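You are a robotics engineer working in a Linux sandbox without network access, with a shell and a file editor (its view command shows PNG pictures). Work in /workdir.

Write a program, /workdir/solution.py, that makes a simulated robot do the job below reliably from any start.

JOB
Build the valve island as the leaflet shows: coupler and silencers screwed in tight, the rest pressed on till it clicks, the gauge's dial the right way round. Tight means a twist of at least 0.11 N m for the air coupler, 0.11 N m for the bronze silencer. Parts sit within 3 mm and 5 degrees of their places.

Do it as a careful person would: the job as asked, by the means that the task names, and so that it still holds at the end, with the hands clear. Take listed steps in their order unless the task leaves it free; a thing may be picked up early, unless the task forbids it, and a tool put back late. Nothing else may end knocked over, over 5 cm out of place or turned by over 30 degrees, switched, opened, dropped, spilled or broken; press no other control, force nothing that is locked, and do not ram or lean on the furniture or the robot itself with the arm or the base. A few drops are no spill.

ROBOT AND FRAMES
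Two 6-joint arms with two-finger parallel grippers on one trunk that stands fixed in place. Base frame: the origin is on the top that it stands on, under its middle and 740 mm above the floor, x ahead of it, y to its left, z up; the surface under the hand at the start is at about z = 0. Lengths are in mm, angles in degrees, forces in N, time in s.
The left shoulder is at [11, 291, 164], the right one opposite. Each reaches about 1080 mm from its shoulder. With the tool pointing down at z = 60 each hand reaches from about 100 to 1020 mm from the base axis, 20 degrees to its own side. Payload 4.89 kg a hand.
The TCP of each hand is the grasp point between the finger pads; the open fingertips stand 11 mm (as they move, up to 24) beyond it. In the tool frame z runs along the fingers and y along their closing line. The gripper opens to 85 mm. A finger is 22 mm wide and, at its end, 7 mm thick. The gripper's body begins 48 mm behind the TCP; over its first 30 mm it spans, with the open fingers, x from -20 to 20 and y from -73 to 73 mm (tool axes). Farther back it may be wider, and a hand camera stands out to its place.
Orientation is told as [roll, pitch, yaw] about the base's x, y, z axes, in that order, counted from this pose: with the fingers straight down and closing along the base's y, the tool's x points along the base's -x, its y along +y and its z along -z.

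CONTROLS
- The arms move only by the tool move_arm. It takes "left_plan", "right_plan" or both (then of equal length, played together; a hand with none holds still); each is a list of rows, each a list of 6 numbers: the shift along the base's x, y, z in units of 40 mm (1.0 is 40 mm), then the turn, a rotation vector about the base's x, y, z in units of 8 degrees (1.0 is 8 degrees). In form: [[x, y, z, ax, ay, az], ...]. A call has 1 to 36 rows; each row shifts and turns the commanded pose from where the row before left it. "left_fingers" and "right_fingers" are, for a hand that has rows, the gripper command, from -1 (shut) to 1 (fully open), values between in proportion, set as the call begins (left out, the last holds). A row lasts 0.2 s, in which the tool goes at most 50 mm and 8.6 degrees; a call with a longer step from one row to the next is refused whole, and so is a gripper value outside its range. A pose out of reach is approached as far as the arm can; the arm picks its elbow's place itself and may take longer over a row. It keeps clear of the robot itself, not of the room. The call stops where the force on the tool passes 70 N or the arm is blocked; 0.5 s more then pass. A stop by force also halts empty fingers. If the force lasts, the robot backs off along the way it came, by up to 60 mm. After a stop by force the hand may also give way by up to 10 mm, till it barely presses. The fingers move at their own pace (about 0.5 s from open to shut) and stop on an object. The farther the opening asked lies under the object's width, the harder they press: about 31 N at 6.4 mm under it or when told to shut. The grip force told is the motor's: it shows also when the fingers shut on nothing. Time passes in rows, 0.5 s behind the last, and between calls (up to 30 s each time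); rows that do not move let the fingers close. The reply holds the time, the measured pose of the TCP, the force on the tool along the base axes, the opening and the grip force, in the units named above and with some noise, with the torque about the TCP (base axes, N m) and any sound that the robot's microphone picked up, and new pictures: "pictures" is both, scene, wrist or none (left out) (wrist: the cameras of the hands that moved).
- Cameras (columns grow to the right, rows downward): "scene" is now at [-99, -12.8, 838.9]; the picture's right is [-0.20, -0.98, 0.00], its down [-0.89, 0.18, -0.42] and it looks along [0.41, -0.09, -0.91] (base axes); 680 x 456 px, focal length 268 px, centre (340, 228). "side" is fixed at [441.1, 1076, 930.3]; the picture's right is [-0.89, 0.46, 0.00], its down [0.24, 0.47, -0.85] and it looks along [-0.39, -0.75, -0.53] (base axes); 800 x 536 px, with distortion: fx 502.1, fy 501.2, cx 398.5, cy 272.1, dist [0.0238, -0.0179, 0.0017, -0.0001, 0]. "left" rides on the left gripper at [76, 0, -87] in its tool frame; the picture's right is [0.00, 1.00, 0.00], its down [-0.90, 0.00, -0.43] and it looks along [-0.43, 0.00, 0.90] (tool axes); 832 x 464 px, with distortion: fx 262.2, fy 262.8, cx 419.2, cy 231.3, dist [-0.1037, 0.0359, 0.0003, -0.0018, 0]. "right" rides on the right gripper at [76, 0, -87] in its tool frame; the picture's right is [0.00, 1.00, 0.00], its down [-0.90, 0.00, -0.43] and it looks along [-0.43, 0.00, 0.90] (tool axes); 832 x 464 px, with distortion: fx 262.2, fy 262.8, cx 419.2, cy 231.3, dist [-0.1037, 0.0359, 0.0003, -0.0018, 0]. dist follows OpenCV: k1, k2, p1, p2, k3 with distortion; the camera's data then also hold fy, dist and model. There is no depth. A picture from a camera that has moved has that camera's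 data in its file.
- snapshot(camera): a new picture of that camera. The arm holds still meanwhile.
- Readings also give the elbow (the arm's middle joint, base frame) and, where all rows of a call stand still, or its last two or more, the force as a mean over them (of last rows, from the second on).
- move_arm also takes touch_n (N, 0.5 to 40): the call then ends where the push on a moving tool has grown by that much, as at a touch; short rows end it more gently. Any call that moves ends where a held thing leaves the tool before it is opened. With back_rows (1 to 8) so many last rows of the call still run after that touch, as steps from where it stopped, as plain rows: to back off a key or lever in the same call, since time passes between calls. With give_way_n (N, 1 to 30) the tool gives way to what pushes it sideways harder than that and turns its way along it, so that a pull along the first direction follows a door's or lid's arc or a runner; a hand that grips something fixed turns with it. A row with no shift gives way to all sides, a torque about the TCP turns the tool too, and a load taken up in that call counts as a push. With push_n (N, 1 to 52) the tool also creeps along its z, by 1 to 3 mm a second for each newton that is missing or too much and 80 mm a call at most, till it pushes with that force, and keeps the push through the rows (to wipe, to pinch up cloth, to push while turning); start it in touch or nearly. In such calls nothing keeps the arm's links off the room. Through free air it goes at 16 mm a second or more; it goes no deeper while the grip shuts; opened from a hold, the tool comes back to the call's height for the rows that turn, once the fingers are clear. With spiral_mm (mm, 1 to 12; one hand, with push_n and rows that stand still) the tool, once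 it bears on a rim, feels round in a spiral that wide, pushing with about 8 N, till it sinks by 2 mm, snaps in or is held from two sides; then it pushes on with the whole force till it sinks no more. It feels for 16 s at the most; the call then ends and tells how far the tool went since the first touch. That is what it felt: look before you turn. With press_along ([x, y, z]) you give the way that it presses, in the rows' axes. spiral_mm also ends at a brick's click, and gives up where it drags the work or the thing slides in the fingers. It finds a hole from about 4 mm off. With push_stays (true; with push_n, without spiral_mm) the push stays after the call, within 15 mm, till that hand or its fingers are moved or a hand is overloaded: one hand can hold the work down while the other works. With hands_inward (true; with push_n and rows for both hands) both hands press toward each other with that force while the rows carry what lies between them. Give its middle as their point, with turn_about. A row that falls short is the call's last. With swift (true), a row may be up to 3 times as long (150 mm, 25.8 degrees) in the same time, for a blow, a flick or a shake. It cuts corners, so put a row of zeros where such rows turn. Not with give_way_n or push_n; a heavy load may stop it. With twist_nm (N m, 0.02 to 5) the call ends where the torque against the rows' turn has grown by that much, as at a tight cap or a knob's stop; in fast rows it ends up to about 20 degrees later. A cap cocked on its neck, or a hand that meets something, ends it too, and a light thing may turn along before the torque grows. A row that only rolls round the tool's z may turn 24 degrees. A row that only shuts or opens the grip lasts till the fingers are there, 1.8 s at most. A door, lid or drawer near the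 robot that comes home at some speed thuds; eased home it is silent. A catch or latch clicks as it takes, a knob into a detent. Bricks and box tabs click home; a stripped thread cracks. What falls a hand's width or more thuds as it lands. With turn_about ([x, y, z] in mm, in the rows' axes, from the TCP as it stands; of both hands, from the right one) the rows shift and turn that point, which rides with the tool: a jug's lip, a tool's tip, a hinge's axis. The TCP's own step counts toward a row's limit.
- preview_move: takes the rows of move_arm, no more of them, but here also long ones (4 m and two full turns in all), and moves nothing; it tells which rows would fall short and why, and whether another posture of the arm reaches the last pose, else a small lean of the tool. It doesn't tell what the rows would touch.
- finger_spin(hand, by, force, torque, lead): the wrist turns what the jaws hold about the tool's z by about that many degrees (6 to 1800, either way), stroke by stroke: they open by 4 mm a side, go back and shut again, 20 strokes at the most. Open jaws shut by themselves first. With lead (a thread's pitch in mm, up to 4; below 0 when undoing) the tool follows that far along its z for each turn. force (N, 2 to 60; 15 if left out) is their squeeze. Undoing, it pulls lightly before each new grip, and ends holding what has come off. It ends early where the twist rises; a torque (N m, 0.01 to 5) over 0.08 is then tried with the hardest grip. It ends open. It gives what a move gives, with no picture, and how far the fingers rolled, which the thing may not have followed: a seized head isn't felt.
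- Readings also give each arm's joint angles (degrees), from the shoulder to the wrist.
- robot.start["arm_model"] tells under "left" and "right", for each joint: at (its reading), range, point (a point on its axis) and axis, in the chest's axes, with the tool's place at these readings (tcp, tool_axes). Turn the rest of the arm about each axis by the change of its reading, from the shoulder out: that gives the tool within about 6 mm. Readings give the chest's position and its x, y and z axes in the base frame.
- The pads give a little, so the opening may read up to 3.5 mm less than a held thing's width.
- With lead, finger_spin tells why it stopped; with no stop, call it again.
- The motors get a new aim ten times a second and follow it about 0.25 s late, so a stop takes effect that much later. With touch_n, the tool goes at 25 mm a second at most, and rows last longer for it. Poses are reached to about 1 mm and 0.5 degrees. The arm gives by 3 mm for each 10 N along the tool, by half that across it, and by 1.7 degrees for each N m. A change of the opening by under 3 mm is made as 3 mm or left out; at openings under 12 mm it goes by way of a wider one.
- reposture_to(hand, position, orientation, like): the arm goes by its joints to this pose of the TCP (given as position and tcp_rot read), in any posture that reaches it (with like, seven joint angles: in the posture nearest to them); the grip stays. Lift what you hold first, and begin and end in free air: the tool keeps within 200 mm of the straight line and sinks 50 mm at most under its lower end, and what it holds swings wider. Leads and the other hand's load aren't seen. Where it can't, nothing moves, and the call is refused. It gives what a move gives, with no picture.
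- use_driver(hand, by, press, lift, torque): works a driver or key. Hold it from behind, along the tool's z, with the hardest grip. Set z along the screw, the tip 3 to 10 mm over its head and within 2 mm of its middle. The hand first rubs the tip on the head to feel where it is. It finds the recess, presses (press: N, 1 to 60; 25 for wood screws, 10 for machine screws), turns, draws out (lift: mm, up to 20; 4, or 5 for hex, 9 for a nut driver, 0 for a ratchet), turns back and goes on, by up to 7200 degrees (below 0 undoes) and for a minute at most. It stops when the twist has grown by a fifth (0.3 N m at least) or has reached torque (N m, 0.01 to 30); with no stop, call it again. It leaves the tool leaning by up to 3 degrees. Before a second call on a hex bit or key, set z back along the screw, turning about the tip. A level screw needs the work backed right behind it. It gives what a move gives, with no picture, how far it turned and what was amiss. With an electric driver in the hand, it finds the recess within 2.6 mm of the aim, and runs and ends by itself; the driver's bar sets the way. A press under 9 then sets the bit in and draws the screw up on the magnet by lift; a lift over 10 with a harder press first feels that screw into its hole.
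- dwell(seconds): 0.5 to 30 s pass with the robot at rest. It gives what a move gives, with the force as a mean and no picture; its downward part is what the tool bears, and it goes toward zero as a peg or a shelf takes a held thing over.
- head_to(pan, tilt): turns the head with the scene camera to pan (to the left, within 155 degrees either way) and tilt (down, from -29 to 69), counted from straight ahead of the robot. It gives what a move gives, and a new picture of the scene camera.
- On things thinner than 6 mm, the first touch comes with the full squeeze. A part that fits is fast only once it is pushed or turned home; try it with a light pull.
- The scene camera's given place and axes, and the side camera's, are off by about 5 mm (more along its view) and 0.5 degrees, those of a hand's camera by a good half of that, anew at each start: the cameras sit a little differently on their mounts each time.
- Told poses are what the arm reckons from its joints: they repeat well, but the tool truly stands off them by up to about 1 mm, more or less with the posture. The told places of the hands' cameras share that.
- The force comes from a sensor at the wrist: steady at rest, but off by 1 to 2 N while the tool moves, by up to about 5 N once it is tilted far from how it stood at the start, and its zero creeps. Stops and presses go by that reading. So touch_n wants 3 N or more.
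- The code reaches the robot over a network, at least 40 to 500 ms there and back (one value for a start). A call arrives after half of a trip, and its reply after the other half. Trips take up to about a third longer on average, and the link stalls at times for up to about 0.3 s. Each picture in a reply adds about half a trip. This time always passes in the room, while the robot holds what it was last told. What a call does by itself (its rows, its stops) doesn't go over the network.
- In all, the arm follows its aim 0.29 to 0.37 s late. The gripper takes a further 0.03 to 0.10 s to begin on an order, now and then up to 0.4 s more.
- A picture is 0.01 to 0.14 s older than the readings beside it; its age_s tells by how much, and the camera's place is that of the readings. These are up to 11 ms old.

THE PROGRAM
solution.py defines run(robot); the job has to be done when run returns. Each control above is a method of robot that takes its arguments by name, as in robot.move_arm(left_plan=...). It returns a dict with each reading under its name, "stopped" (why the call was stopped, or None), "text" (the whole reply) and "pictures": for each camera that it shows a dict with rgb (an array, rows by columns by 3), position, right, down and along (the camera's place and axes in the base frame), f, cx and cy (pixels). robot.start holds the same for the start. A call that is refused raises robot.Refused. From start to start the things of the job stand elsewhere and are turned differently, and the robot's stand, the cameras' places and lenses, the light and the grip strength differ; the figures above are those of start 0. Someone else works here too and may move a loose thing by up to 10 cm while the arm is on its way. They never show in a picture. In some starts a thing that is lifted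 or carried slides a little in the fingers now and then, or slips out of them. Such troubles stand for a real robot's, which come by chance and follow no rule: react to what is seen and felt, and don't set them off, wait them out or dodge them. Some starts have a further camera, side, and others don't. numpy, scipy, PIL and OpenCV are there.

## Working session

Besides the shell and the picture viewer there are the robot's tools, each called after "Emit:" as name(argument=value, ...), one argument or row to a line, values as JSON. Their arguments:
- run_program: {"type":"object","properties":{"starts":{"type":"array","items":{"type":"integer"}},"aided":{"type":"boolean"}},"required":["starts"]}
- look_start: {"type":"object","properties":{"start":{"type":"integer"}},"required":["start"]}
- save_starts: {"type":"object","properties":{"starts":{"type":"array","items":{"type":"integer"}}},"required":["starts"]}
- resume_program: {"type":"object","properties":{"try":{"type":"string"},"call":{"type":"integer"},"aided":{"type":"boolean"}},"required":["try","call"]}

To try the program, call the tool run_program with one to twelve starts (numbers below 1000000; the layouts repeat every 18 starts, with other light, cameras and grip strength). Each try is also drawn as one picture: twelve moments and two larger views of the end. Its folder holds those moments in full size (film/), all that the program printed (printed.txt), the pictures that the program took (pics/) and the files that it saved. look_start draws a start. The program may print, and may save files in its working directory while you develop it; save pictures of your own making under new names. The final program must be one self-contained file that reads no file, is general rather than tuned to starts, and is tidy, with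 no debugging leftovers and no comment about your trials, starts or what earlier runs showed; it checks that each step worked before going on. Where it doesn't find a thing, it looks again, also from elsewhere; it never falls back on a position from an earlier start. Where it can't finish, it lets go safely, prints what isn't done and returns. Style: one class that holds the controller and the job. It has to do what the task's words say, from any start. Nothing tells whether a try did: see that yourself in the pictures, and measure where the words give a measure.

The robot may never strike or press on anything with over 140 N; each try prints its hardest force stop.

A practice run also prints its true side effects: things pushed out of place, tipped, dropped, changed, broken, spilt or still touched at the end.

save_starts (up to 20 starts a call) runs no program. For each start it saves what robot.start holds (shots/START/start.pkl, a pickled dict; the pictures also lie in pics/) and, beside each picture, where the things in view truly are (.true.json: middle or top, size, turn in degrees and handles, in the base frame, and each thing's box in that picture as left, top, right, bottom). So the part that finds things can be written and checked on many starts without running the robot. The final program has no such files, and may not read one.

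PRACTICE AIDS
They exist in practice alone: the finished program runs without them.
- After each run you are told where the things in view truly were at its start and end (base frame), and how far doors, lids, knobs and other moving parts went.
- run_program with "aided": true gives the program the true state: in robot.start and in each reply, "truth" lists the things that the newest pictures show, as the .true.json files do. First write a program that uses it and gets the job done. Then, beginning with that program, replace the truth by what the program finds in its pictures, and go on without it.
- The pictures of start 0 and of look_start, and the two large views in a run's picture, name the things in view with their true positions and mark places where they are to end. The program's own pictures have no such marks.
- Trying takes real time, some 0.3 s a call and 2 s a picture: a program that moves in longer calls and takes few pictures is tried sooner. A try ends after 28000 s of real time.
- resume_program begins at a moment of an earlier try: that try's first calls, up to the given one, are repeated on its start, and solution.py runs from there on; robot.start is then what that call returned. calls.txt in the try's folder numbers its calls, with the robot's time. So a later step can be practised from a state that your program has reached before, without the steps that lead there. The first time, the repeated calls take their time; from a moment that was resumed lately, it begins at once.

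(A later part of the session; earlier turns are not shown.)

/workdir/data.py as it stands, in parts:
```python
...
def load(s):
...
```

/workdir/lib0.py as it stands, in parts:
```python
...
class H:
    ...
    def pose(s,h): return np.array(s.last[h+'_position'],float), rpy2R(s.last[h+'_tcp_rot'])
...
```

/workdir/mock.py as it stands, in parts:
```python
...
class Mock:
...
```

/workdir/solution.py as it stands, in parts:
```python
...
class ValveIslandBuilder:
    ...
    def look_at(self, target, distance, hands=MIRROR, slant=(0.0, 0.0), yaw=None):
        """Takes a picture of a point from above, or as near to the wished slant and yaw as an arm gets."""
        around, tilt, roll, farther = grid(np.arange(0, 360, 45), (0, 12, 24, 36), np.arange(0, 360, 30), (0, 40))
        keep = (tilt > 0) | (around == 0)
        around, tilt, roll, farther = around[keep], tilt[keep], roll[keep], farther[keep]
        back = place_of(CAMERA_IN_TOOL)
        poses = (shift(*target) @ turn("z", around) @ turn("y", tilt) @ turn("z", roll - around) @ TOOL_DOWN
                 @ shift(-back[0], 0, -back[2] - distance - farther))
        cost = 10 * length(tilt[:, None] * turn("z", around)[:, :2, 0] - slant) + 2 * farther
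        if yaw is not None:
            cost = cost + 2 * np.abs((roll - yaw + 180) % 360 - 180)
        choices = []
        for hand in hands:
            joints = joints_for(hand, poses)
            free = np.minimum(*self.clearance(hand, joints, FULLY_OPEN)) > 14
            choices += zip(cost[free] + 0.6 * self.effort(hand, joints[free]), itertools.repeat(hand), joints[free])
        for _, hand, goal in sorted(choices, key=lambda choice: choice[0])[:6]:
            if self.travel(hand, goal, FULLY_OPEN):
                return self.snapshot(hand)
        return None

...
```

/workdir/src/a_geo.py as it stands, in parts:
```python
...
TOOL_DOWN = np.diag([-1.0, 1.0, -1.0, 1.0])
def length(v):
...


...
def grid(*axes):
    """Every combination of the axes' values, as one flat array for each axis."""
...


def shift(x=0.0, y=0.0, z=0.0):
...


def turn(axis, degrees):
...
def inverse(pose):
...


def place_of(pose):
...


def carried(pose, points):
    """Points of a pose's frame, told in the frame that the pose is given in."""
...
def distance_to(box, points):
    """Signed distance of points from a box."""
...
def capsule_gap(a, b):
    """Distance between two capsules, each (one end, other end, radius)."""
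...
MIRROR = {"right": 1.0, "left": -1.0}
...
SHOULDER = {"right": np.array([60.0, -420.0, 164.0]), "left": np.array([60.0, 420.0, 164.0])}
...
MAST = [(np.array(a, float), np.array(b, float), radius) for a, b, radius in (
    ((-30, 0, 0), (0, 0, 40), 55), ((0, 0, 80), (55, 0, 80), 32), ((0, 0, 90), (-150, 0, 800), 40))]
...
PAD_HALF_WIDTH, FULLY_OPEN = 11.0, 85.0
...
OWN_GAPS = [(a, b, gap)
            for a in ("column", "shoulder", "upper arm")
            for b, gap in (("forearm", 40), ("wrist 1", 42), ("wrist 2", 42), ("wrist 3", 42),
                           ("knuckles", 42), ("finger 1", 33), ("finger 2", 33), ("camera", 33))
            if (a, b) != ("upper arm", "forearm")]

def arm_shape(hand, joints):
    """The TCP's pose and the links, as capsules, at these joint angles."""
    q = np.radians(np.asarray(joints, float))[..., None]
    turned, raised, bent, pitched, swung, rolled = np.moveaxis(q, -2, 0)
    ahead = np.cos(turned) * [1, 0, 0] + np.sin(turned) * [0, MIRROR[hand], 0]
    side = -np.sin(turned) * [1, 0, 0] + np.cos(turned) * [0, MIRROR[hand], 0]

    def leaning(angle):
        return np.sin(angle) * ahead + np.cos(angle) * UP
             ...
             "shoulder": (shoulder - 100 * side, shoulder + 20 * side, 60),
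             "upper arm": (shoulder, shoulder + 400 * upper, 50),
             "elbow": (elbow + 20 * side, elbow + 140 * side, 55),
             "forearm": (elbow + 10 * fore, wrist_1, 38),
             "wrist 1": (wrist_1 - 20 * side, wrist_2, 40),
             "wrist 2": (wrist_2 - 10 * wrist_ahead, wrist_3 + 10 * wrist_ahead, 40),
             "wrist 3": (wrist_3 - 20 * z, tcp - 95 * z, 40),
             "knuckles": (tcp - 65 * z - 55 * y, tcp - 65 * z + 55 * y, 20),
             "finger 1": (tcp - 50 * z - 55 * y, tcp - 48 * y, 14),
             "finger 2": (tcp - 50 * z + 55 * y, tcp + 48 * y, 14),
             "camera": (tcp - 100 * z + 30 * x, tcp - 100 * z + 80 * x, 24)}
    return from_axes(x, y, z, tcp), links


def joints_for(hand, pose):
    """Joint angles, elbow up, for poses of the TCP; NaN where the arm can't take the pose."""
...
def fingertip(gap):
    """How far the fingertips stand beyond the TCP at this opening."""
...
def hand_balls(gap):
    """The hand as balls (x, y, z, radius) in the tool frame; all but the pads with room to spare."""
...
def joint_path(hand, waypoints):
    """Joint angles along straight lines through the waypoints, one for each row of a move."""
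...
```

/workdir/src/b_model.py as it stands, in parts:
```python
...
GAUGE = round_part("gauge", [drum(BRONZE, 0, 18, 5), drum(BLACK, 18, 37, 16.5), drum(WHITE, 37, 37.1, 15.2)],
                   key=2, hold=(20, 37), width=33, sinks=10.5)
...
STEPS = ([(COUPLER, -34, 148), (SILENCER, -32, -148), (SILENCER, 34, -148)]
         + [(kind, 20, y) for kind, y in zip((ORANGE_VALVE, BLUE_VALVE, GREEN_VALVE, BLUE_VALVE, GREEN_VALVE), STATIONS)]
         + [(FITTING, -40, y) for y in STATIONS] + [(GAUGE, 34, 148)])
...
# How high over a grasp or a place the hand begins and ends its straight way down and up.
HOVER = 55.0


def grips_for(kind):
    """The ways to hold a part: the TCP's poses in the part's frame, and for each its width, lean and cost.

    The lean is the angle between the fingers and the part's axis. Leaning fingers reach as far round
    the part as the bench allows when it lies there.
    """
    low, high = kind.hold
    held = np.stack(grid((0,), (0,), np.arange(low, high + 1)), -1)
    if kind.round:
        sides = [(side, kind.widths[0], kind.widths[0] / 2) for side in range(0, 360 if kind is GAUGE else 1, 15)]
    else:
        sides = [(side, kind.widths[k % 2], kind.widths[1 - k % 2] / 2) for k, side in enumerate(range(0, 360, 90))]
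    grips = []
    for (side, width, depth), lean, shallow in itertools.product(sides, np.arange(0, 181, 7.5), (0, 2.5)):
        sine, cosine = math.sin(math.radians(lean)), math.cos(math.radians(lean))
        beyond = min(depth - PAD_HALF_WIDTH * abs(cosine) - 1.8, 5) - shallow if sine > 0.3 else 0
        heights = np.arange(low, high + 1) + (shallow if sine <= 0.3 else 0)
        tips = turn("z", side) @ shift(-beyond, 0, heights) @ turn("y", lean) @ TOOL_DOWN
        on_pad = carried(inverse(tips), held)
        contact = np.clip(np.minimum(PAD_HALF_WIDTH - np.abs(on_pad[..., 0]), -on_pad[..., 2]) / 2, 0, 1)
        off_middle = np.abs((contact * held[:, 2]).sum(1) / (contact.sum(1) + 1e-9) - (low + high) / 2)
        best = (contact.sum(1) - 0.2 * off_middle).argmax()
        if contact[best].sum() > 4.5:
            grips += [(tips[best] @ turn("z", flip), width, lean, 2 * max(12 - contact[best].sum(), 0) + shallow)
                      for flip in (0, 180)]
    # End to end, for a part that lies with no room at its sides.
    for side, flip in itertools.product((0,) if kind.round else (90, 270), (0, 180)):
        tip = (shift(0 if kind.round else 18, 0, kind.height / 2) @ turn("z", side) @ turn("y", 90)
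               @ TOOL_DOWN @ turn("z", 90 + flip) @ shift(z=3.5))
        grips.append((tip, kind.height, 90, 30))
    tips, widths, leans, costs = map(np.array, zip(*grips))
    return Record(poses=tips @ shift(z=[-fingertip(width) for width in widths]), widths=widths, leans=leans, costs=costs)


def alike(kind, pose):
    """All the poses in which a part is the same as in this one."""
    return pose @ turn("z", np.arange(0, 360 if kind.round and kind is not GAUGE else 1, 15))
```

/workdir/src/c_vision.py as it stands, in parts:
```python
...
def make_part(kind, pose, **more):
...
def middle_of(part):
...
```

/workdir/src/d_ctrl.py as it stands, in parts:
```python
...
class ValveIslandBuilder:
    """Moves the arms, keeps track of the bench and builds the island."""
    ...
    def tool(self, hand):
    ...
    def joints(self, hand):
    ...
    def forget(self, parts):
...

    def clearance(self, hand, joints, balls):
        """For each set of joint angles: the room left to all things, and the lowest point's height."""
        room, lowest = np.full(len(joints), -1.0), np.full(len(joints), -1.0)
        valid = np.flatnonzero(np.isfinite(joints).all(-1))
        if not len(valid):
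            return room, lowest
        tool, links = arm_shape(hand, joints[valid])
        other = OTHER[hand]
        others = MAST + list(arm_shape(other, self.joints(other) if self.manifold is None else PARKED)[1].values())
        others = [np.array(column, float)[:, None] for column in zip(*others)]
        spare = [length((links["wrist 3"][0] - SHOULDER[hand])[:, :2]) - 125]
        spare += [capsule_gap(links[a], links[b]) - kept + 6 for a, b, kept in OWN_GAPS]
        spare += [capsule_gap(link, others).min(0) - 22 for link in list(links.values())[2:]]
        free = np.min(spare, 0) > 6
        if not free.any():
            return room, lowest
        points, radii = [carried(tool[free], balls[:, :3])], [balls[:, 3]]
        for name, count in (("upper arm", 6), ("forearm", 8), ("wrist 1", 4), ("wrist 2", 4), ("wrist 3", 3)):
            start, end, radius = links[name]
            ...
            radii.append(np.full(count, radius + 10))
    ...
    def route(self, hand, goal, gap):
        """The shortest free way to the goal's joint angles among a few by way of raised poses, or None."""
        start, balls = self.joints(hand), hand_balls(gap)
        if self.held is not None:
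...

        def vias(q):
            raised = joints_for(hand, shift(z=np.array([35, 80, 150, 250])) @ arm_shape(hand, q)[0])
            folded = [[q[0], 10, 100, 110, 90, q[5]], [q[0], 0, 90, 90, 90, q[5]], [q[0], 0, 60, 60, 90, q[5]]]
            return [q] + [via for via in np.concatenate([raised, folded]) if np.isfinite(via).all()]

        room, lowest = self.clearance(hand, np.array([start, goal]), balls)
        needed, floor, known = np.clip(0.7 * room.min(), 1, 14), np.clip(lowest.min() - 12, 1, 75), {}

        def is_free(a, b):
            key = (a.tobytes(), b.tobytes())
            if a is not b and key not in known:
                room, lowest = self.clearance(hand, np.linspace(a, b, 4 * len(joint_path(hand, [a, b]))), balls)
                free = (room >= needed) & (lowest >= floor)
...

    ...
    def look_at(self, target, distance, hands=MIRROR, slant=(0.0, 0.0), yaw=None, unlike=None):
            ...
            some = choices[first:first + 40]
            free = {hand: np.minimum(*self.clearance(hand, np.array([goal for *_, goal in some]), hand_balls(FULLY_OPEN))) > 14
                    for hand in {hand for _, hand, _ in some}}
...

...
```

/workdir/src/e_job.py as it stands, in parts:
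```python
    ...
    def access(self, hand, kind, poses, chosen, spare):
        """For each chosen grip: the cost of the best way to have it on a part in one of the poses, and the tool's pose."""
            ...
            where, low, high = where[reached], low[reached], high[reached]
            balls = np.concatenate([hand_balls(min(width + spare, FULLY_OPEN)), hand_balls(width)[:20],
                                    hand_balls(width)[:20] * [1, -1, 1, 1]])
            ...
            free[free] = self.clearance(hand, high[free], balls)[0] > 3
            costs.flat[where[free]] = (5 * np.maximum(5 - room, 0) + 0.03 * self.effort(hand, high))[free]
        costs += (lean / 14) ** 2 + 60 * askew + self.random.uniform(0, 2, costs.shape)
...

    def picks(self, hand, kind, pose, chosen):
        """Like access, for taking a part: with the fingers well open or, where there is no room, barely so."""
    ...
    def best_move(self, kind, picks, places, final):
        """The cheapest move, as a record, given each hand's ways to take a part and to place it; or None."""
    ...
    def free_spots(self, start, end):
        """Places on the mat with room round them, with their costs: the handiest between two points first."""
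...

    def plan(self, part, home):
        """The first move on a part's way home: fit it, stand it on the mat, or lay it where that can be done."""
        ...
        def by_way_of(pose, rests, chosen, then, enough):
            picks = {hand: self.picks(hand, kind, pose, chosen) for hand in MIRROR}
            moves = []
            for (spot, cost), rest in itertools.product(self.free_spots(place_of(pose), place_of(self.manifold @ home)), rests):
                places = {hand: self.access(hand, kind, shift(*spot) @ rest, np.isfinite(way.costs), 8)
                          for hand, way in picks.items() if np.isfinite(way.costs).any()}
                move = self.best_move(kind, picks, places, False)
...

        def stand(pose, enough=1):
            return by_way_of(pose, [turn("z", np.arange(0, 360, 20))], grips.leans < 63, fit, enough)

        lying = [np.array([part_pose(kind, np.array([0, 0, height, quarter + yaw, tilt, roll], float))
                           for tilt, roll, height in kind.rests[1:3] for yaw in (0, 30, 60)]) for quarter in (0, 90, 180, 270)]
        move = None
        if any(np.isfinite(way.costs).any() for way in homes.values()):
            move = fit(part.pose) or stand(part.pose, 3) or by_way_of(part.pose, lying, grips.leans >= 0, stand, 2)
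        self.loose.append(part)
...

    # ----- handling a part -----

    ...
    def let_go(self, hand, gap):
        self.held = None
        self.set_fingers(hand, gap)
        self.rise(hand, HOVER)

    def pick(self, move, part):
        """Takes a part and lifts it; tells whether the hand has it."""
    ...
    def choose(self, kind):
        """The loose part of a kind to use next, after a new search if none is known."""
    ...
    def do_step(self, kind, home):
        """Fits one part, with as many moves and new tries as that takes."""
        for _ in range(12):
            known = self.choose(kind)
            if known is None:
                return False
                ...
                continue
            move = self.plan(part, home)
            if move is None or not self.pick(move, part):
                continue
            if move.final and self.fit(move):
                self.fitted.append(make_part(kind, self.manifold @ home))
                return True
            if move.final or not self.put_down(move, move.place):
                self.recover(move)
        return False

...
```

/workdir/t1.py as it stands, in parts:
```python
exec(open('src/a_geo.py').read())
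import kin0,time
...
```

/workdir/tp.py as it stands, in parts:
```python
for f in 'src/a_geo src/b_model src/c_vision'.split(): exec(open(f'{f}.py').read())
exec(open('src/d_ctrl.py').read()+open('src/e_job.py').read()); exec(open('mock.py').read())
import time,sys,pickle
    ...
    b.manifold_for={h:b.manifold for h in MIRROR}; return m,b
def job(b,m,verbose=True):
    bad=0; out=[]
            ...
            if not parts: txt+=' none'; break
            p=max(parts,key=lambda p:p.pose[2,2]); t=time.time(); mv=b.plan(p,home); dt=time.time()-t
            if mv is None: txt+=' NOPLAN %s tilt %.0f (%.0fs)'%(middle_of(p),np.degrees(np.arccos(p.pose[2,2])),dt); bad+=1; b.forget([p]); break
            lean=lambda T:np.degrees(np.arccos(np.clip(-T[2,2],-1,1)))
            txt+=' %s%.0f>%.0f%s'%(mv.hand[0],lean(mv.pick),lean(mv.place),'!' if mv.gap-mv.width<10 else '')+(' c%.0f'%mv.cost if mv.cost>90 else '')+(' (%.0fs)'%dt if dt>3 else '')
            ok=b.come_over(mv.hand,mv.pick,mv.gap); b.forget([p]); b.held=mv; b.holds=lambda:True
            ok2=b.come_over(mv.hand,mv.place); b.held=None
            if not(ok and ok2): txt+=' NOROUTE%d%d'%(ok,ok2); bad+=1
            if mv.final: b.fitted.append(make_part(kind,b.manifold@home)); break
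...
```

```bash
cd /workdir && python - <<'E'
s=open('src/b_model.py').read()
i=s.index("def grips_for"); j=s.index("def alike")
s=s[:i]+'''def grips_for(kind):
    """The ways to hold a part: the TCP's poses in the part's frame, and for each its width, lean and cost.

    The lean is the angle between the fingers and the part's axis. Leaning fingers reach as far round
    the part as the bench allows when it lies there. Rough grips only serve to get it out of a corner.
    """
    low, high = kind.hold
    held = np.stack(grid((0,), (0,), np.arange(low, high + 1)), -1)
    if kind.round:
        sides = [(side, kind.widths[0], kind.widths[0] / 2) for side in range(0, 360 if kind is GAUGE else 1, 15)]
    else:
        sides = [(side, kind.widths[k % 2], kind.widths[1 - k % 2] / 2) for k, side in enumerate(range(0, 360, 90))]
    grips = []
    for (side, width, depth), lean, shallow in itertools.product(sides, np.arange(0, 181, 7.5), (0, 2.5)):
        sine, cosine = math.sin(math.radians(lean)), math.cos(math.radians(lean))
        beyond = min(depth - PAD_HALF_WIDTH * abs(cosine) - 1.8, 5) - shallow if sine > 0.3 else 0
        heights = np.arange(low, high + 1) + (shallow if sine <= 0.3 else 0)
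        tips = turn("z", side) @ shift(-beyond, 0, heights) @ turn("y", lean) @ TOOL_DOWN
        on_pad = carried(inverse(tips), held)
        contact = np.clip(np.minimum(PAD_HALF_WIDTH - np.abs(on_pad[..., 0]), -on_pad[..., 2]) / 2, 0, 1)
        off_middle = np.abs((contact * held[:, 2]).sum(1) / (contact.sum(1) + 1e-9) - (low + high) / 2)
        best = (contact.sum(1) - 0.2 * off_middle).argmax()
        if contact[best].sum() > 4.5:
            cost = 2 * max(12 - contact[best].sum(), 0) + shallow
            grips += [(shift(z=along) @ tips[best], width, lean, cost + abs(along), along != 0)
                      for along in ((0, -5, 5, -9, 9) if lean % 15 == 0 and sine > 0.8 else (0,))]
    for side, aside, skew, depth in itertools.product((0,) if kind.round else (90, 270), (0, -3.5, 3.5, -7, 7),
                                                      (0, -8, 8, -16, 16, -24, 24), (4, 1)):
        if abs(aside) + kind.height / 2 * math.sin(math.radians(abs(skew))) < 11.5:
            tip = (shift(0 if kind.round else 18, 0, kind.height / 2) @ turn("z", side) @ turn("y", 90)
                   @ TOOL_DOWN @ turn("z", 90 + skew) @ shift(aside, 0, depth))
            grips.append((tip, kind.height + 1, 90, 25 + abs(aside) + abs(skew) / 2 - depth, True))
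    grips += [(tip @ turn("z", 180), *rest) for tip, *rest in grips]
    tips, widths, leans, costs, rough = map(np.array, zip(*grips))
    return Record(poses=tips @ shift(z=[-fingertip(width) for width in widths]), widths=widths, leans=leans,
                  costs=costs, rough=rough)


'''+s[j:]
open('src/b_model.py','w').write(s)
s=open('src/e_job.py').read()
s=s.replace('''turn("z", np.arange(0, 360, 20))], grips.leans < 63, fit, enough)''','''turn("z", np.arange(0, 360, 20))], (grips.leans < 63) & ~grips.rough, fit, enough)''')
i=s.index("        lying = [np.array"); j=s.index("        move = None\n")
s=s[:i]+'''        as_it_lies = shift(*middle_of(part) * [-1, -1, 0]) @ part.pose
        turned = [turn("z", quarter + np.arange(-30, 31, 30)) @ as_it_lies for quarter in (0, 90, -90, 180)]
'''+s[j:]
s=s.replace("by_way_of(part.pose, lying, grips.leans >= 0, stand, 2)","by_way_of(part.pose, turned, grips.leans >= 0, stand, 2)")
s=s.replace('''            picks = {hand: self.picks(hand, kind, pose, chosen) for hand in MIRROR}
            moves = []
''','''            picks = {hand: self.picks(hand, kind, pose, chosen) for hand in MIRROR}
            for way in picks.values():
                way.costs[np.argsort(way.costs)[16:]] = np.inf
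            moves = []
''')
open('src/e_job.py','w').write(s)
s=open('tp.py').read()
s=s.replace("p=max(parts,key=lambda p:p.pose[2,2]);","p=max(parts,key=lambda p:p.pose[2,2]) if k==0 else parts[-1];")
open('tp.py','w').write(s)
E
cat > rp.sh <<'E'
(python tp.py 0 1 2 4 5 6 7 8 > o1.txt 2>&1 & python tp.py 9 10 11 12 13 14 15 17 > o2.txt 2>&1; wait); cat o1.txt o2.txt | python -c "
import sys
for l in sys.stdin:
    p=l.strip().split(' | '); print(' | '.join([p[0]]+[q for q in p[1:] if 'NO' in q or 's)' in q or q.count('>')>3]))"
E
bash rp.sh
```

```text
0 bad 1 cpu 45 cou r0>0 c150 l45>45 NOROUTE01 l0>0 | fit r0>0 (6s) r60>30 r0>0 | fit r0>0 (7s) r30>60 r0>0 | fit r30>60 (4s) r0>0
1 bad 0 cpu 52 cou r45>45 r0>0 | fit l23>23 (5s) l30>60 l0>0 | fit l0>0 (7s) l30>60 l0>0 | fit l8>8 (10s) l38>52 l0>0
2 bad 0 cpu 39 cou r37>52 r0>0 | fit r8>8 (7s) r30>60 r0>0 | fit r45>45 (4s) r0>0 | fit r11>11 c108 (3s) l56>45 l0>0
4 bad 1 cpu 55 cou l45>45! c95 l0>0 | blu r8>8 (3s) r45>45 r0>0 | fit r8>8 (5s) l30>60 l0>0 | fit l7>7 (9s) l45>45 (4s) l0>0 | fit l0>0 (4s) l45>45 l0>0 | fit NOPLAN [ 325. -274.   11.] tilt 102 (3s)
5 bad 0 cpu 49 cou r0>0 c142 r52>38 r0>0 | fit l2>2 (4s) l43>30 l0>0 | fit l0>0 c90 (7s) l37>52 l0>0 | fit l0>0 (4s) l45>45 l0>0 | fit l0>0 c120 (3s) l48>60! c90 l0>0
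6 bad 2 cpu 40 cou r30>60 c104 l0>0 NOROUTE01 | fit r0>0 (15s) r60>30 (3s) r0>0 | fit NOPLAN [115. -35.   8.] tilt 90 (1s)
7 bad 1 cpu 40 cou l30>60 c94 l0>0 | fit r15>15 c95 (7s) l30>60 NOROUTE01 l8>8 | fit r8>8 c108 (6s) r30>60 r8>8
8 bad 0 cpu 28 cou r37>52 l0>0
9 bad 2 cpu 52 cou l15>15 c128 (3s) l45>45 NOROUTE10 l0>0 | blu l45>45 NOROUTE10 l0>0 | fit r8>8 (7s) r45>45 r0>0 | fit l8>8 (10s) l45>45 l0>0
10 bad 1 cpu 50 cou r30>60 r0>0 | blu r0>0 l45>45 NOROUTE01 l0>0 | fit r8>8 (8s) r45>45 r0>0 | fit r0>0 (10s) r38>52 r0>0
11 bad 1 cpu 30 cou r52>38 c96 l0>0 NOROUTE01 | fit r8>8 c97 (4s) r30>60 r15>15 | fit r60>30 c117 (5s) l15>15 | fit r0>0 (4s) r60>30 r8>8
12 bad 0 cpu 28 cou r30>60 c92 l0>0 | fit r60>30 c103 (3s) l15>15
13 bad 1 cpu 36 cou NOPLAN [ 352. -179.   15.] tilt 82 (3s) | fit l0>0 (3s) l45>45 l0>0 | fit l8>8 (4s) l38>52 l0>0
14 bad 1 cpu 48 cou l30>60 c118 l0>0 | fit r0>0 (6s) r30>60 r0>0 | fit r8>8 (6s) r30>60 r0>0 | fit r0>0 (6s) r52>38 NOROUTE10 r0>0
15 bad 0 cpu 46 cou l0>0 c108 l45>45 l0>0 | fit r8>8 (4s) l45>45 l0>0 | fit l0>0 (7s) l45>45 l0>0 | fit l8>8 (7s) l45>45 l0>0
17 bad 2 cpu 46 cou l24>23 l0>0 | fit r8>8 (8s) r30>60 r0>0 | fit r0>0 (7s) r45>45 NOROUTE10 r0>0 | fit r8>8 (4s) l30>60 NOROUTE01 l0>0
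```

```bash
cd /workdir && python - <<'E'
s=open('tp.py').read()
s=s.replace("def job(b,m","""FAILS=[]
_route=ValveIslandBuilder.route
def route(self,hand,goal,gap):
    w=_route(self,hand,goal,gap)
    if w is None: pickle.dump(dict(hand=hand,goal=goal,gap=gap,state=self.state,held=self.held,loose=self.loose,fitted=self.fitted,furn=self.furniture,man=self.manifold),open('fails/%d.pkl'%(time.time()*1000),'wb'))
    return w
ValveIslandBuilder.route=route
def job(b,m""")
open('tp.py','w').write(s)
E
mkdir -p fails; (python tp.py 0 6 7 9 > o1.txt 2>&1 & python tp.py 10 11 14 17 > o2.txt 2>&1; wait)
cat > tr.py <<'E'
from tp import *
import glob
b=ValveIslandBuilder(Mock(0))
for f in sorted(glob.glob('fails/*.pkl')):
    d=pickle.load(open(f,'rb')); b.state=d['state']; b.held=d['held']; b.loose=d['loose']; b.fitted=d['fitted']; b.furniture=d['furn']; b.manifold=d['man']; h=d['hand']
    t=time.time(); w=_route(b,h,d['goal'],d['gap']) if False else ValveIslandBuilder.__dict__['route'].__globals__['_route'](b,h,d['goal'],d['gap'])
    q=np.array([b.joints(h),d['goal']]); print(h,'ok' if w else 'FAIL',q[0],q[1],place_of(arm_shape(h,q)[0]).ravel(),b.clearance(h,q,hand_balls(d['gap'])),'%.1f'%(time.time()-t))
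E
python tr.py
```

```text
left FAIL [ 85. -20.  46.  26.  90.   0.] [ 69.  39.  77.  72. 101. 169.] [ -62.  282.  674.  170. -104.   82.] (array([20., 20.]), array([104.,  58.])) 0.2
left FAIL [ 85. -20.  46.  26.  90.  -0.] [ 70.  39.  78.  74. 104. 165.] [ -62.  282.  674.  170. -103.   77.] (array([20., 20.]), array([104.,  60.])) 0.2
left FAIL [ 85. -20.  46.  26.  90.   0.] [ 76.  26.  97. 123.  90.   1.] [ -62.  282.  674.   80. -210.   92.] (array([20., 20.]), array([104.,  69.])) 0.1
left FAIL [ 85. -20.  46.  26.  90.  -0.] [ 73.  31.  89. 120.  90.  18.] [ -62.  282.  674.  120. -250.   92.] (array([20., 20.]), array([104.,  69.])) 0.1
left FAIL [ 85. -20.  46.  26.  90.  -0.] [ 83.  36.  83. 104. 117. 120.] [ -62.  282.  674.  111. -216.   83.] (array([20., 20.]), array([104.,  57.])) 0.1
right FAIL [ 52.  17. 116.  80.  94.  -3.] [ 80. -12. 149. 129. 127. 103.] [ 139. -126.   80.  114. -174.   88.] (array([20., 20.]), array([57., 63.])) 0.3
left FAIL [ 29.   5. 129.  96.  64.  29.] [103.  -5. 148. 130. 134. 108.] [174.  81.  82.  34. 160.  82.] (array([20., 20.]), array([58., 58.])) 0.3
left FAIL [ 38.   6. 127.  88.  95.  -5.] [ 85.  -5. 151. 140. 135.  98.] [173. 186.  80. 117. 158.  84.] (array([20., 20.]), array([63., 66.])) 0.2
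right FAIL [ 43.   8. 123.  87.  85.   5.] [ 87.  -4. 153. 152. 135.  86.] [ 141. -132.   82.  111. -140.   86.] (array([20., 20.]), array([57., 62.])) 0.4
left FAIL [ 85. -20.  46.  26.  90.   0.] [ 80.  36.  81.  96. 111. 137.] [ -62.  282.  674.  123. -189.   83.] (array([20., 20.]), array([104.,  57.])) 0.1
```

```bash
cd /workdir && python - <<'E'
s=open('src/d_ctrl.py').read()
i=s.index("        def vias(q):"); j=s.index("        room, lowest = self.clearance(hand, np.array([start, goal]), balls)")
s=s[:i]+'''        def vias(q):
            pose = arm_shape(hand, q)[0]
            outward = (place_of(pose) - SHOULDER[hand])[:2] / length((place_of(pose) - SHOULDER[hand])[:2])
            offsets = [(0, 0, 35), (0, 0, 80), (0, 0, 160), (90, 0, 40), (190, 0, 120), (*70 * outward, 40), (*150 * outward, 80)]
            folded = [[q[0] - back, 0, bent, bent, 90, q[5]] for back, bent in ((0, 90), (0, 60), (35, 80))]
            return [q] + [via for via in [*joints_for(hand, shift(*np.transpose(offsets)) @ pose), *np.array(folded)]
                          if np.isfinite(via).all()]

'''+s[j:]
s=s.replace("def clearance(self, hand, joints, balls):","def clearance(self, hand, joints, balls, margin=8):").replace("free = np.min(spare, 0) > 6","free = np.min(spare, 0) > margin")
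s=s.replace("np.array([start, goal]), balls)","np.array([start, goal]), balls, -np.inf)").replace("len(joint_path(hand, [a, b]))), balls)","len(joint_path(hand, [a, b]))), balls, 3)")
open('src/d_ctrl.py','w').write(s)
E
python tr.py | cut -c1-12; cat >> tq.py <<'E'
    if len(sys.argv)>2:
      for h in MIRROR:
        t=T[W==W.min()]; q=joints_for(h,t); ok=np.isfinite(q).all(1); tool,links=arm_shape(h,q[ok]); sp={'w3':length((links["wrist 3"][0] - SHOULDER[h])[:, :2]) - 125}
        for a,c,k in OWN_GAPS: sp[a+'/'+c]=capsule_gap(links[a],links[c])-k+6
        for i,o in enumerate(MAST):
            for n in list(links)[2:]: sp['mast%d/'%i+n]=capsule_gap(links[n],o)-22
        A=np.array(list(sp.values())); k=np.argsort(-A.min(0))[:40:8]; print(h,[(list(sp)[A[:,i].argmin()],round(A[:,i].min()),L[W==W.min()][ok][i]) for i in k])
E
python tq.py "[(6,(115,-35)),(13,(352,-179)),(4,(325,-274))]" 1
```

```text
left ok [ 85
left ok [ 85
left ok [ 85
left ok [ 85
left ok [ 85
right ok [ 5
left ok [ 29
left ok [ 38
right ok [ 4
left ok [ 85
6 fitting [-145.    5.    8.] axis [-50.  86.   0.]
  w 16.0 n 444 handfree 136 best 59.0 lean 60.0 by [-206.  -57.    8.] [5. 5. 6.] ball [ -8. -24.  17.   0.] right ik 128 free 9 left ik 68 free 7 
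  w 35.5 n 876 handfree 300 best 56.3 lean 90.0 by [-197.  -68.    8.] [8. 8. 9.] ball [  8. -43. -27.  13.] right ik 289 free 0 left ik 300 free 0 
right [('mast1/finger 1', 14, np.float64(150.0)), ('mast0/finger 2', 12, np.float64(105.0)), ('mast1/finger 1', 11, np.float64(142.5)), ('mast1/finger 1', 9, np.float64(105.0)), ('mast1/finger 1', 8, np.float64(127.5))]
left [('mast0/finger 2', 15, np.float64(120.0)), ('mast1/finger 1', 14, np.float64(120.0)), ('mast0/finger 1', 12, np.float64(142.5)), ('mast1/finger 1', 11, np.float64(142.5)), ('mast1/finger 1', 9, np.float64(135.0))]
13 coupler [  42. -189.   15.] axis [-84.  53.  13.]
  w 22.0 n 444 handfree 0 best -1.3 lean 127.5 by [ 0.  0. 18.] [ 56. 166.  18.] ball [11. 22. 24.  0.] right ik 0 free 0 left ik 0 free 0 
  w 48.0 n 756 handfree 0 best -1.0 lean 90.0 by [  83. -197.   10.] [10. 10. 14.] ball [-6. 34. 20.  0.] right ik 0 free 0 left ik 0 free 0 
right [('mast2/upper arm', 184, np.float64(142.5)), ('mast2/upper arm', 180, np.float64(135.0)), ('mast2/upper arm', 178, np.float64(120.0)), ('mast2/upper arm', 178, np.float64(142.5)), ('mast2/upper arm', 178, np.float64(97.5))]
left [('mast2/upper arm', 136, np.float64(90.0)), ('mast2/elbow', 136, np.float64(90.0)), ('mast2/upper arm', 135, np.float64(90.0)), ('mast2/elbow', 133, np.float64(82.5)), ('mast2/upper arm', 132, np.float64(105.0))]
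4 fitting [  15. -184.   11.] axis [-61. -76. -21.]
  w 16.0 n 436 handfree 4 best 2.4 lean 120.0 by [ 0.  0. 18.] [ 56. 166.  18.] ball [  8. -24.   3.   0.] right ik 4 free 4 left ik 4 free 4 
  w 35.5 n 724 handfree 0 best -1.1 lean 90.0 by [ 0.  0. 18.] [ 56. 166.  18.] ball [11. 28. 22.  0.] right ik 0 free 0 left ik 0 free 0 
right [('mast2/upper arm', 178, np.float64(142.5)), ('mast2/upper arm', 177, np.float64(150.0)), ('mast2/upper arm', 176, np.float64(157.5)), ('mast2/upper arm', 176, np.float64(157.5)), ('mast2/upper arm', 174, np.float64(165.0))]
left [('mast2/upper arm', 137, np.float64(157.5)), ('mast2/upper arm', 136, np.float64(157.5)), ('mast2/upper arm', 133, np.float64(150.0)), ('mast2/upper arm', 128, np.float64(142.5)), ('mast2/upper arm', 127, np.float64(142.5))]
```

```bash
cd /workdir && python - <<'E'
s=open('src/a_geo.py').read()
s=s.replace("def arm_shape(hand, joints):","def arm_shape(hand, joints, gap=FULLY_OPEN):")
s=s.replace('''"finger 1": (tcp - 50 * z - 55 * y, tcp - 48 * y, 14),''','''"finger 1": (tcp - 50 * z - (30 + 0.3 * gap) * y, tcp - (5.5 + gap / 2) * y, 14),''')
s=s.replace('''"finger 2": (tcp - 50 * z + 55 * y, tcp + 48 * y, 14),''','''"finger 2": (tcp - 50 * z + (30 + 0.3 * gap) * y, tcp + (5.5 + gap / 2) * y, 14),''')
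open('src/a_geo.py','w').write(s)
s=open('src/d_ctrl.py').read()
s=s.replace('''    def clearance(self, hand, joints, balls, margin=8):
        """For each set of joint angles: the room left to all things, and the lowest point's height."""
''','''    def clearance(self, hand, joints, gap, more=(), margin=8):
        """For each set of joint angles: the room left to all things, and the lowest point's height.

        More points may ride with the tool. Where the robot is too near to itself, both are far below zero.
        """
''')
s=s.replace("np.full(len(joints), -1.0), np.full(len(joints), -1.0)","np.full((2, len(joints)), -99.0)")
s=s.replace("tool, links = arm_shape(hand, joints[valid])","tool, links = arm_shape(hand, joints[valid], gap)")
s=s.replace("        points, radii = [carried(tool[free]","        balls = np.concatenate([hand_balls(gap), np.pad(np.reshape(more, (-1, 3)), ((0, 0), (0, 1)))])\n        points, radii = [carried(tool[free]")
i=s.index("        start, balls = self.joints(hand)"); j=s.index("        def vias(q):")
s=s[:i]+'''        start, load = self.joints(hand), ()
        if self.held is not None:
            load = carried(inverse(self.held.grip), np.concatenate([piece.points for piece in self.held.kind.pieces]))

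'''+s[j:]
s=s.replace("np.array([start, goal]), balls, -np.inf)","np.array([start, goal]), gap, load, -np.inf)").replace("len(joint_path(hand, [a, b]))), balls, 3)","len(joint_path(hand, [a, b]))), gap, load, 3)")
s=s.replace("hand_balls(FULLY_OPEN))) > 14","FULLY_OPEN)) > 14")
s=s.replace("        self.held = None\n        self.grips","        self.held = None\n        self.least_room = LEAST_ROOM\n        self.grips")
open('src/d_ctrl.py','w').write(s)
s=open('src/b_model.py').read()
s=s.replace("HOVER = 55.0\n","HOVER = 55.0\n# The room that the fingers keep to other things at a grasp, unless a part can't be had so.\nLEAST_ROOM = 0.8\n")
open('src/b_model.py','w').write(s)

s=open('src/e_job.py').read()
i=s.index("            balls = np.concatenate([hand_balls(min"); j=s.index("            costs.flat[where[free]]")
s=s[:i]+'''            gap = min(width + spare, FULLY_OPEN)
            shut = np.stack(grid((-11, 0, 11), np.outer((-1, 1), (width / 2, width / 2 + 7.5)).ravel(), (fingertip(width),)), -1)
            room, lowest = self.clearance(hand, low, gap, shut)
            free = (room > self.least_room) & (lowest > 1)
            free[free] = self.clearance(hand, high[free], gap)[0] > 3
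'''+s[j:]
i=s.index("    def plan(self, part, home):"); j=s.index("    # ----- handling a part")
s=s[:i]+'''    def plan_rest(self, kind, pose, rests, chosen, home, then, enough):
        """The best move to a free spot, in one of some sets of poses there, from which a further plan (then) goes on."""
        picks = {hand: self.picks(hand, kind, pose, chosen) for hand in MIRROR}
        picks = {hand: way for hand, way in picks.items() if np.isfinite(way.costs).any()}
        spots = self.free_spots(place_of(pose), place_of(self.manifold @ home)) if picks else []
        moves = []
        for (spot, cost), rest in itertools.product(spots, rests):
            places = {hand: self.access(hand, kind, shift(*spot) @ rest, way.costs < np.sort(way.costs)[16], 8)
                      for hand, way in picks.items()}
            move = self.best_move(kind, picks, places, False)
            following = move and then(move.place @ inverse(move.grip))
            if following:
                move.cost += cost + following.cost
                moves.append(move)
            if len(moves) == enough:
                break
        return min(moves, key=lambda move: move.cost, default=None)

    def plan_shift(self, part, home, then):
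        """The best move that carries a part, as it lies, to a free spot."""
        as_it_lies = shift(*middle_of(part) * [-1, -1, 0]) @ part.pose
        rests = [turn("z", quarter + np.arange(-30, 31, 30)) @ as_it_lies for quarter in (0, 90, -90, 180)]
        return self.plan_rest(part.kind, part.pose, rests, self.grips[part.kind.name].leans >= 0, home, then, 2)

    def plan(self, part, home):
        """The first move on a part's way home: fit it, stand it on the mat, or lay it where that can be done."""
        kind, grips = part.kind, self.grips[part.kind.name]
        straight = (grips.leans <= (0 if kind.threaded else 30)) & ~grips.rough
        self.forget([part])
        homes = {hand: self.access(hand, kind, alike(kind, manifold @ home), straight, 8)
                 for hand, manifold in self.manifold_for.items()}
        homes = {hand: way for hand, way in homes.items() if np.isfinite(way.costs).any()}
        for way in homes.values():
            way.costs += 0.5 * grips.leans + 0.3 * (grips.widths - kind.widths[0])

        def fit(pose):
            if pose[2, 2] < 0.95:
                return None
            picks = {hand: self.picks(hand, kind, pose, np.isfinite(way.costs)) for hand, way in homes.items()}
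            return self.best_move(kind, picks, homes, True)

        def stand(pose, enough=1):
            rests = [turn("z", np.arange(0, 360, 20))]
            return self.plan_rest(kind, pose, rests, (grips.leans < 63) & ~grips.rough, home, fit, enough)

        move = (fit(part.pose) or stand(part.pose, 3) or self.plan_shift(part, home, stand)) if homes else None
        self.loose.append(part)
        return move

    def plan_clearing(self, part, home):
        """A move that takes a loose part's nearest neighbour out of the way, and that neighbour; or two Nones."""
        for other in sorted(self.loose, key=lambda other: length(middle_of(other) - middle_of(part))):
            if other is not part and min(distance_to(box, middle_of(part)) for box in other.solids) < 55:
                self.forget([other])
                move = self.plan_shift(other, home, lambda pose: Record(cost=0))
                self.loose.append(other)
                if move:
                    return move, other
        return None, None

'''+s[j:]
s=s.replace('''        for _ in range(12):
            known = self.choose(kind)
''','''        self.least_room = LEAST_ROOM
        for _ in range(12):
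            known = self.choose(kind)
''')
s=s.replace('''            move = self.plan(part, home)
            if move is None or not self.pick(move, part):
                continue
''','''            move = self.plan(part, home)
            if move is None:
                move, part = self.plan_clearing(part, home)
            if move is None:
                self.least_room -= 1
            if move is None or not self.pick(move, part):
                continue
''')
open('src/e_job.py','w').write(s)
s=open('tp.py').read()
s=s.replace("            if mv is None: txt+=","""            if mv is None:
                mv,o=b.plan_clearing(p,home)
                if mv: txt+=' CLEAR'; b.forget([o]); b.loose.insert(0,make_part(o.kind,mv.place@inverse(mv.grip))); mv=b.plan(p,home)
            while mv is None and b.least_room>-2: b.least_room-=1; txt+=' DARE'; mv=b.plan(p,home)
            b.least_room=LEAST_ROOM
            if mv is None: txt+=""")
open('tp.py','w').write(s)
E
sed -i "s/if 'NO' in q or 's)' in q/if 'NO' in q or 'DARE' in q or 'CLEAR' in q/" rp.sh; rm fails/*; bash rp.sh
```

```text
0 bad 0 cpu 33 cou r0>0 c155 r37>52 r0>0
1 bad 0 cpu 34 cou r45>45 r0>0
2 bad 0 cpu 29 cou r37>52 r0>0
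4 bad 0 cpu 50 cou l45>45! c95 l0>0 | fit DARE l27>27! c149 l45>60! c91 l0>0
5 bad 0 cpu 45 cou r15>0 c135 r52>38 r0>0
6 bad 1 cpu 36 cou r30>60 c104 l0>0 | fit DARE DARE DARE NOPLAN [115. -35.   8.] tilt 90 (2s)
7 bad 2 cpu 35 cou l30>60 c94 l0>0 | sil CLEAR DARE DARE DARE NOPLAN [ 370. -588.   10.] tilt 90 (0s) | fit r60>30 NOROUTE01 r8>8
8 bad 0 cpu 28 cou r37>52 r0>0
9 bad 1 cpu 35 cou l15>15 c128 l45>45 l0>0 | gre l45>45 NOROUTE10 l15>15
10 bad 0 cpu 42 cou r30>60 r0>0
11 bad 0 cpu 22 cou r52>38 c96 l0>0
12 bad 0 cpu 24 cou r30>60 c92 l0>0
13 bad 0 cpu 35 cou CLEAR l17>8 c154 r52>30 r0>0
14 bad 0 cpu 46 cou l30>60 c110 l0>0
15 bad 0 cpu 40 cou l0>0 c108 l45>45 l0>0
17 bad 0 cpu 41 cou l24>23 l0>0
```

```bash
cd /workdir && cat > ts.py <<'E'
from tp import *
def spare(h,q,gap=20):
    tool,links=arm_shape(h,q,gap); sp={'w3':length((links["wrist 3"][0] - SHOULDER[h])[:, :2]) - 125}
    for a,c,k in OWN_GAPS: sp[a+'/'+c]=capsule_gap(links[a],links[c])-k+6
    for i,o in enumerate(MAST):
        for n in list(links)[2:]: sp['mast%d/'%i+n]=capsule_gap(links[n],o)-22
    return list(sp),np.array(list(sp.values()))
if __name__=='__main__':
  for man in ((260,-240),(260,-440),(260,-40)):
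    for kind,x,y in STEPS[:3]:
        for h in MIRROR:
            T=shift(man[0]+x,man[1]+y,25+HOVER*np.array([0,1]))[:,None]@turn('z',np.arange(0,360,15))@TOOL_DOWN; q=joints_for(h,T); ok=np.isfinite(q).all((0,2))
            if not ok.any(): print(man,kind.name,x,y,h,'no ik'); continue
            n,A=spare(h,q[:,ok].reshape(-1,6)); A=A.reshape(len(n),2,-1).min(1); m=A.min(0); print(man,kind.name,x,y,h,q[0,ok][0][:5],'best %.0f %s worst %.0f %s'%(m.max(),n[A[:,m.argmax()].argmin()],m.min(),n[A[:,m.argmin()].argmin()]),(m>8).sum(),ok.sum())
E
python ts.py; python tr.py | cut -c1-200
```

```text
(260, -240) coupler -34 148 right [ 42.   2. 143. 145.  90.] best 102 upper arm/wrist 2 worst 45 mast1/camera 23 23
(260, -240) coupler -34 148 left [ 58.  22. 116. 138.  90.] best 98 mast2/wrist 2 worst 45 mast1/camera 23 23
(260, -240) silencer -32 -148 right no ik
(260, -240) silencer -32 -148 left [ 69.  55.  56. 111.  90.] best 3 mast2/elbow worst 3 mast2/elbow 0 22
(260, -240) silencer 34 -148 right no ik
(260, -240) silencer 34 -148 left [ 65.  58.  51. 109.  90.] best 28 mast2/elbow worst 28 mast2/elbow 23 23
(260, -440) coupler -34 148 right no ik
(260, -440) coupler -34 148 left [ 66.  43.  80. 122.  90.] best 38 mast2/elbow worst 38 mast2/elbow 22 22
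(260, -440) silencer -32 -148 right no ik
(260, -440) silencer -32 -148 left no ik
(260, -440) silencer 34 -148 right [-63. -11. 154. 143.  90.] best 36 upper arm/wrist 2 worst 36 upper arm/wrist 2 23 23
(260, -440) silencer 34 -148 left no ik
(260, -40) coupler -34 148 right [ 59.  24. 113. 137.  90.] best 100 mast2/wrist 2 worst 52 mast1/camera 23 23
(260, -40) coupler -34 148 left [ 40.   0. 145. 145.  90.] best 90 upper arm/wrist 2 worst 52 mast1/camera 22 22
(260, -40) silencer -32 -148 right [ 26. -11. 154. 143.  90.] best 34 upper arm/wrist 2 worst 34 upper arm/wrist 2 23 23
(260, -40) silencer -32 -148 left [ 62.  32. 100. 131.  90.] best 81 mast2/elbow worst 81 mast2/elbow 23 23
(260, -40) silencer 34 -148 right [ 21.  -3. 148. 145.  90.] best 70 upper arm/wrist 2 worst 70 upper arm/wrist 2 22 22
(260, -40) silencer 34 -148 left [ 57.  34.  96. 130.  90.] best 91 mast2/elbow worst 91 mast2/elbow 23 23Traceback (most recent call last):
  File "/workdir/tr.py", line 7, in <module>
    q=np.array([b.joints(h),d['goal']]); print(h,'ok' if w else 'FAIL',q[0],q[1],place_of(arm_shape(h,q)[0]).ravel(),b.clearance(h,q,hand_balls(d['gap'])),'%.1f'%(time.time()-t))
                                                                                                                     ~~~~~~~~~~~^^^^^^^^^^^^^^^^^^^^^^^^^^
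  File "<string>", line 82, in clearance
  File "<string>", line 161, in arm_shape
ValueError: operands could not be broadcast together with shapes (166,4) (2,3) 
```

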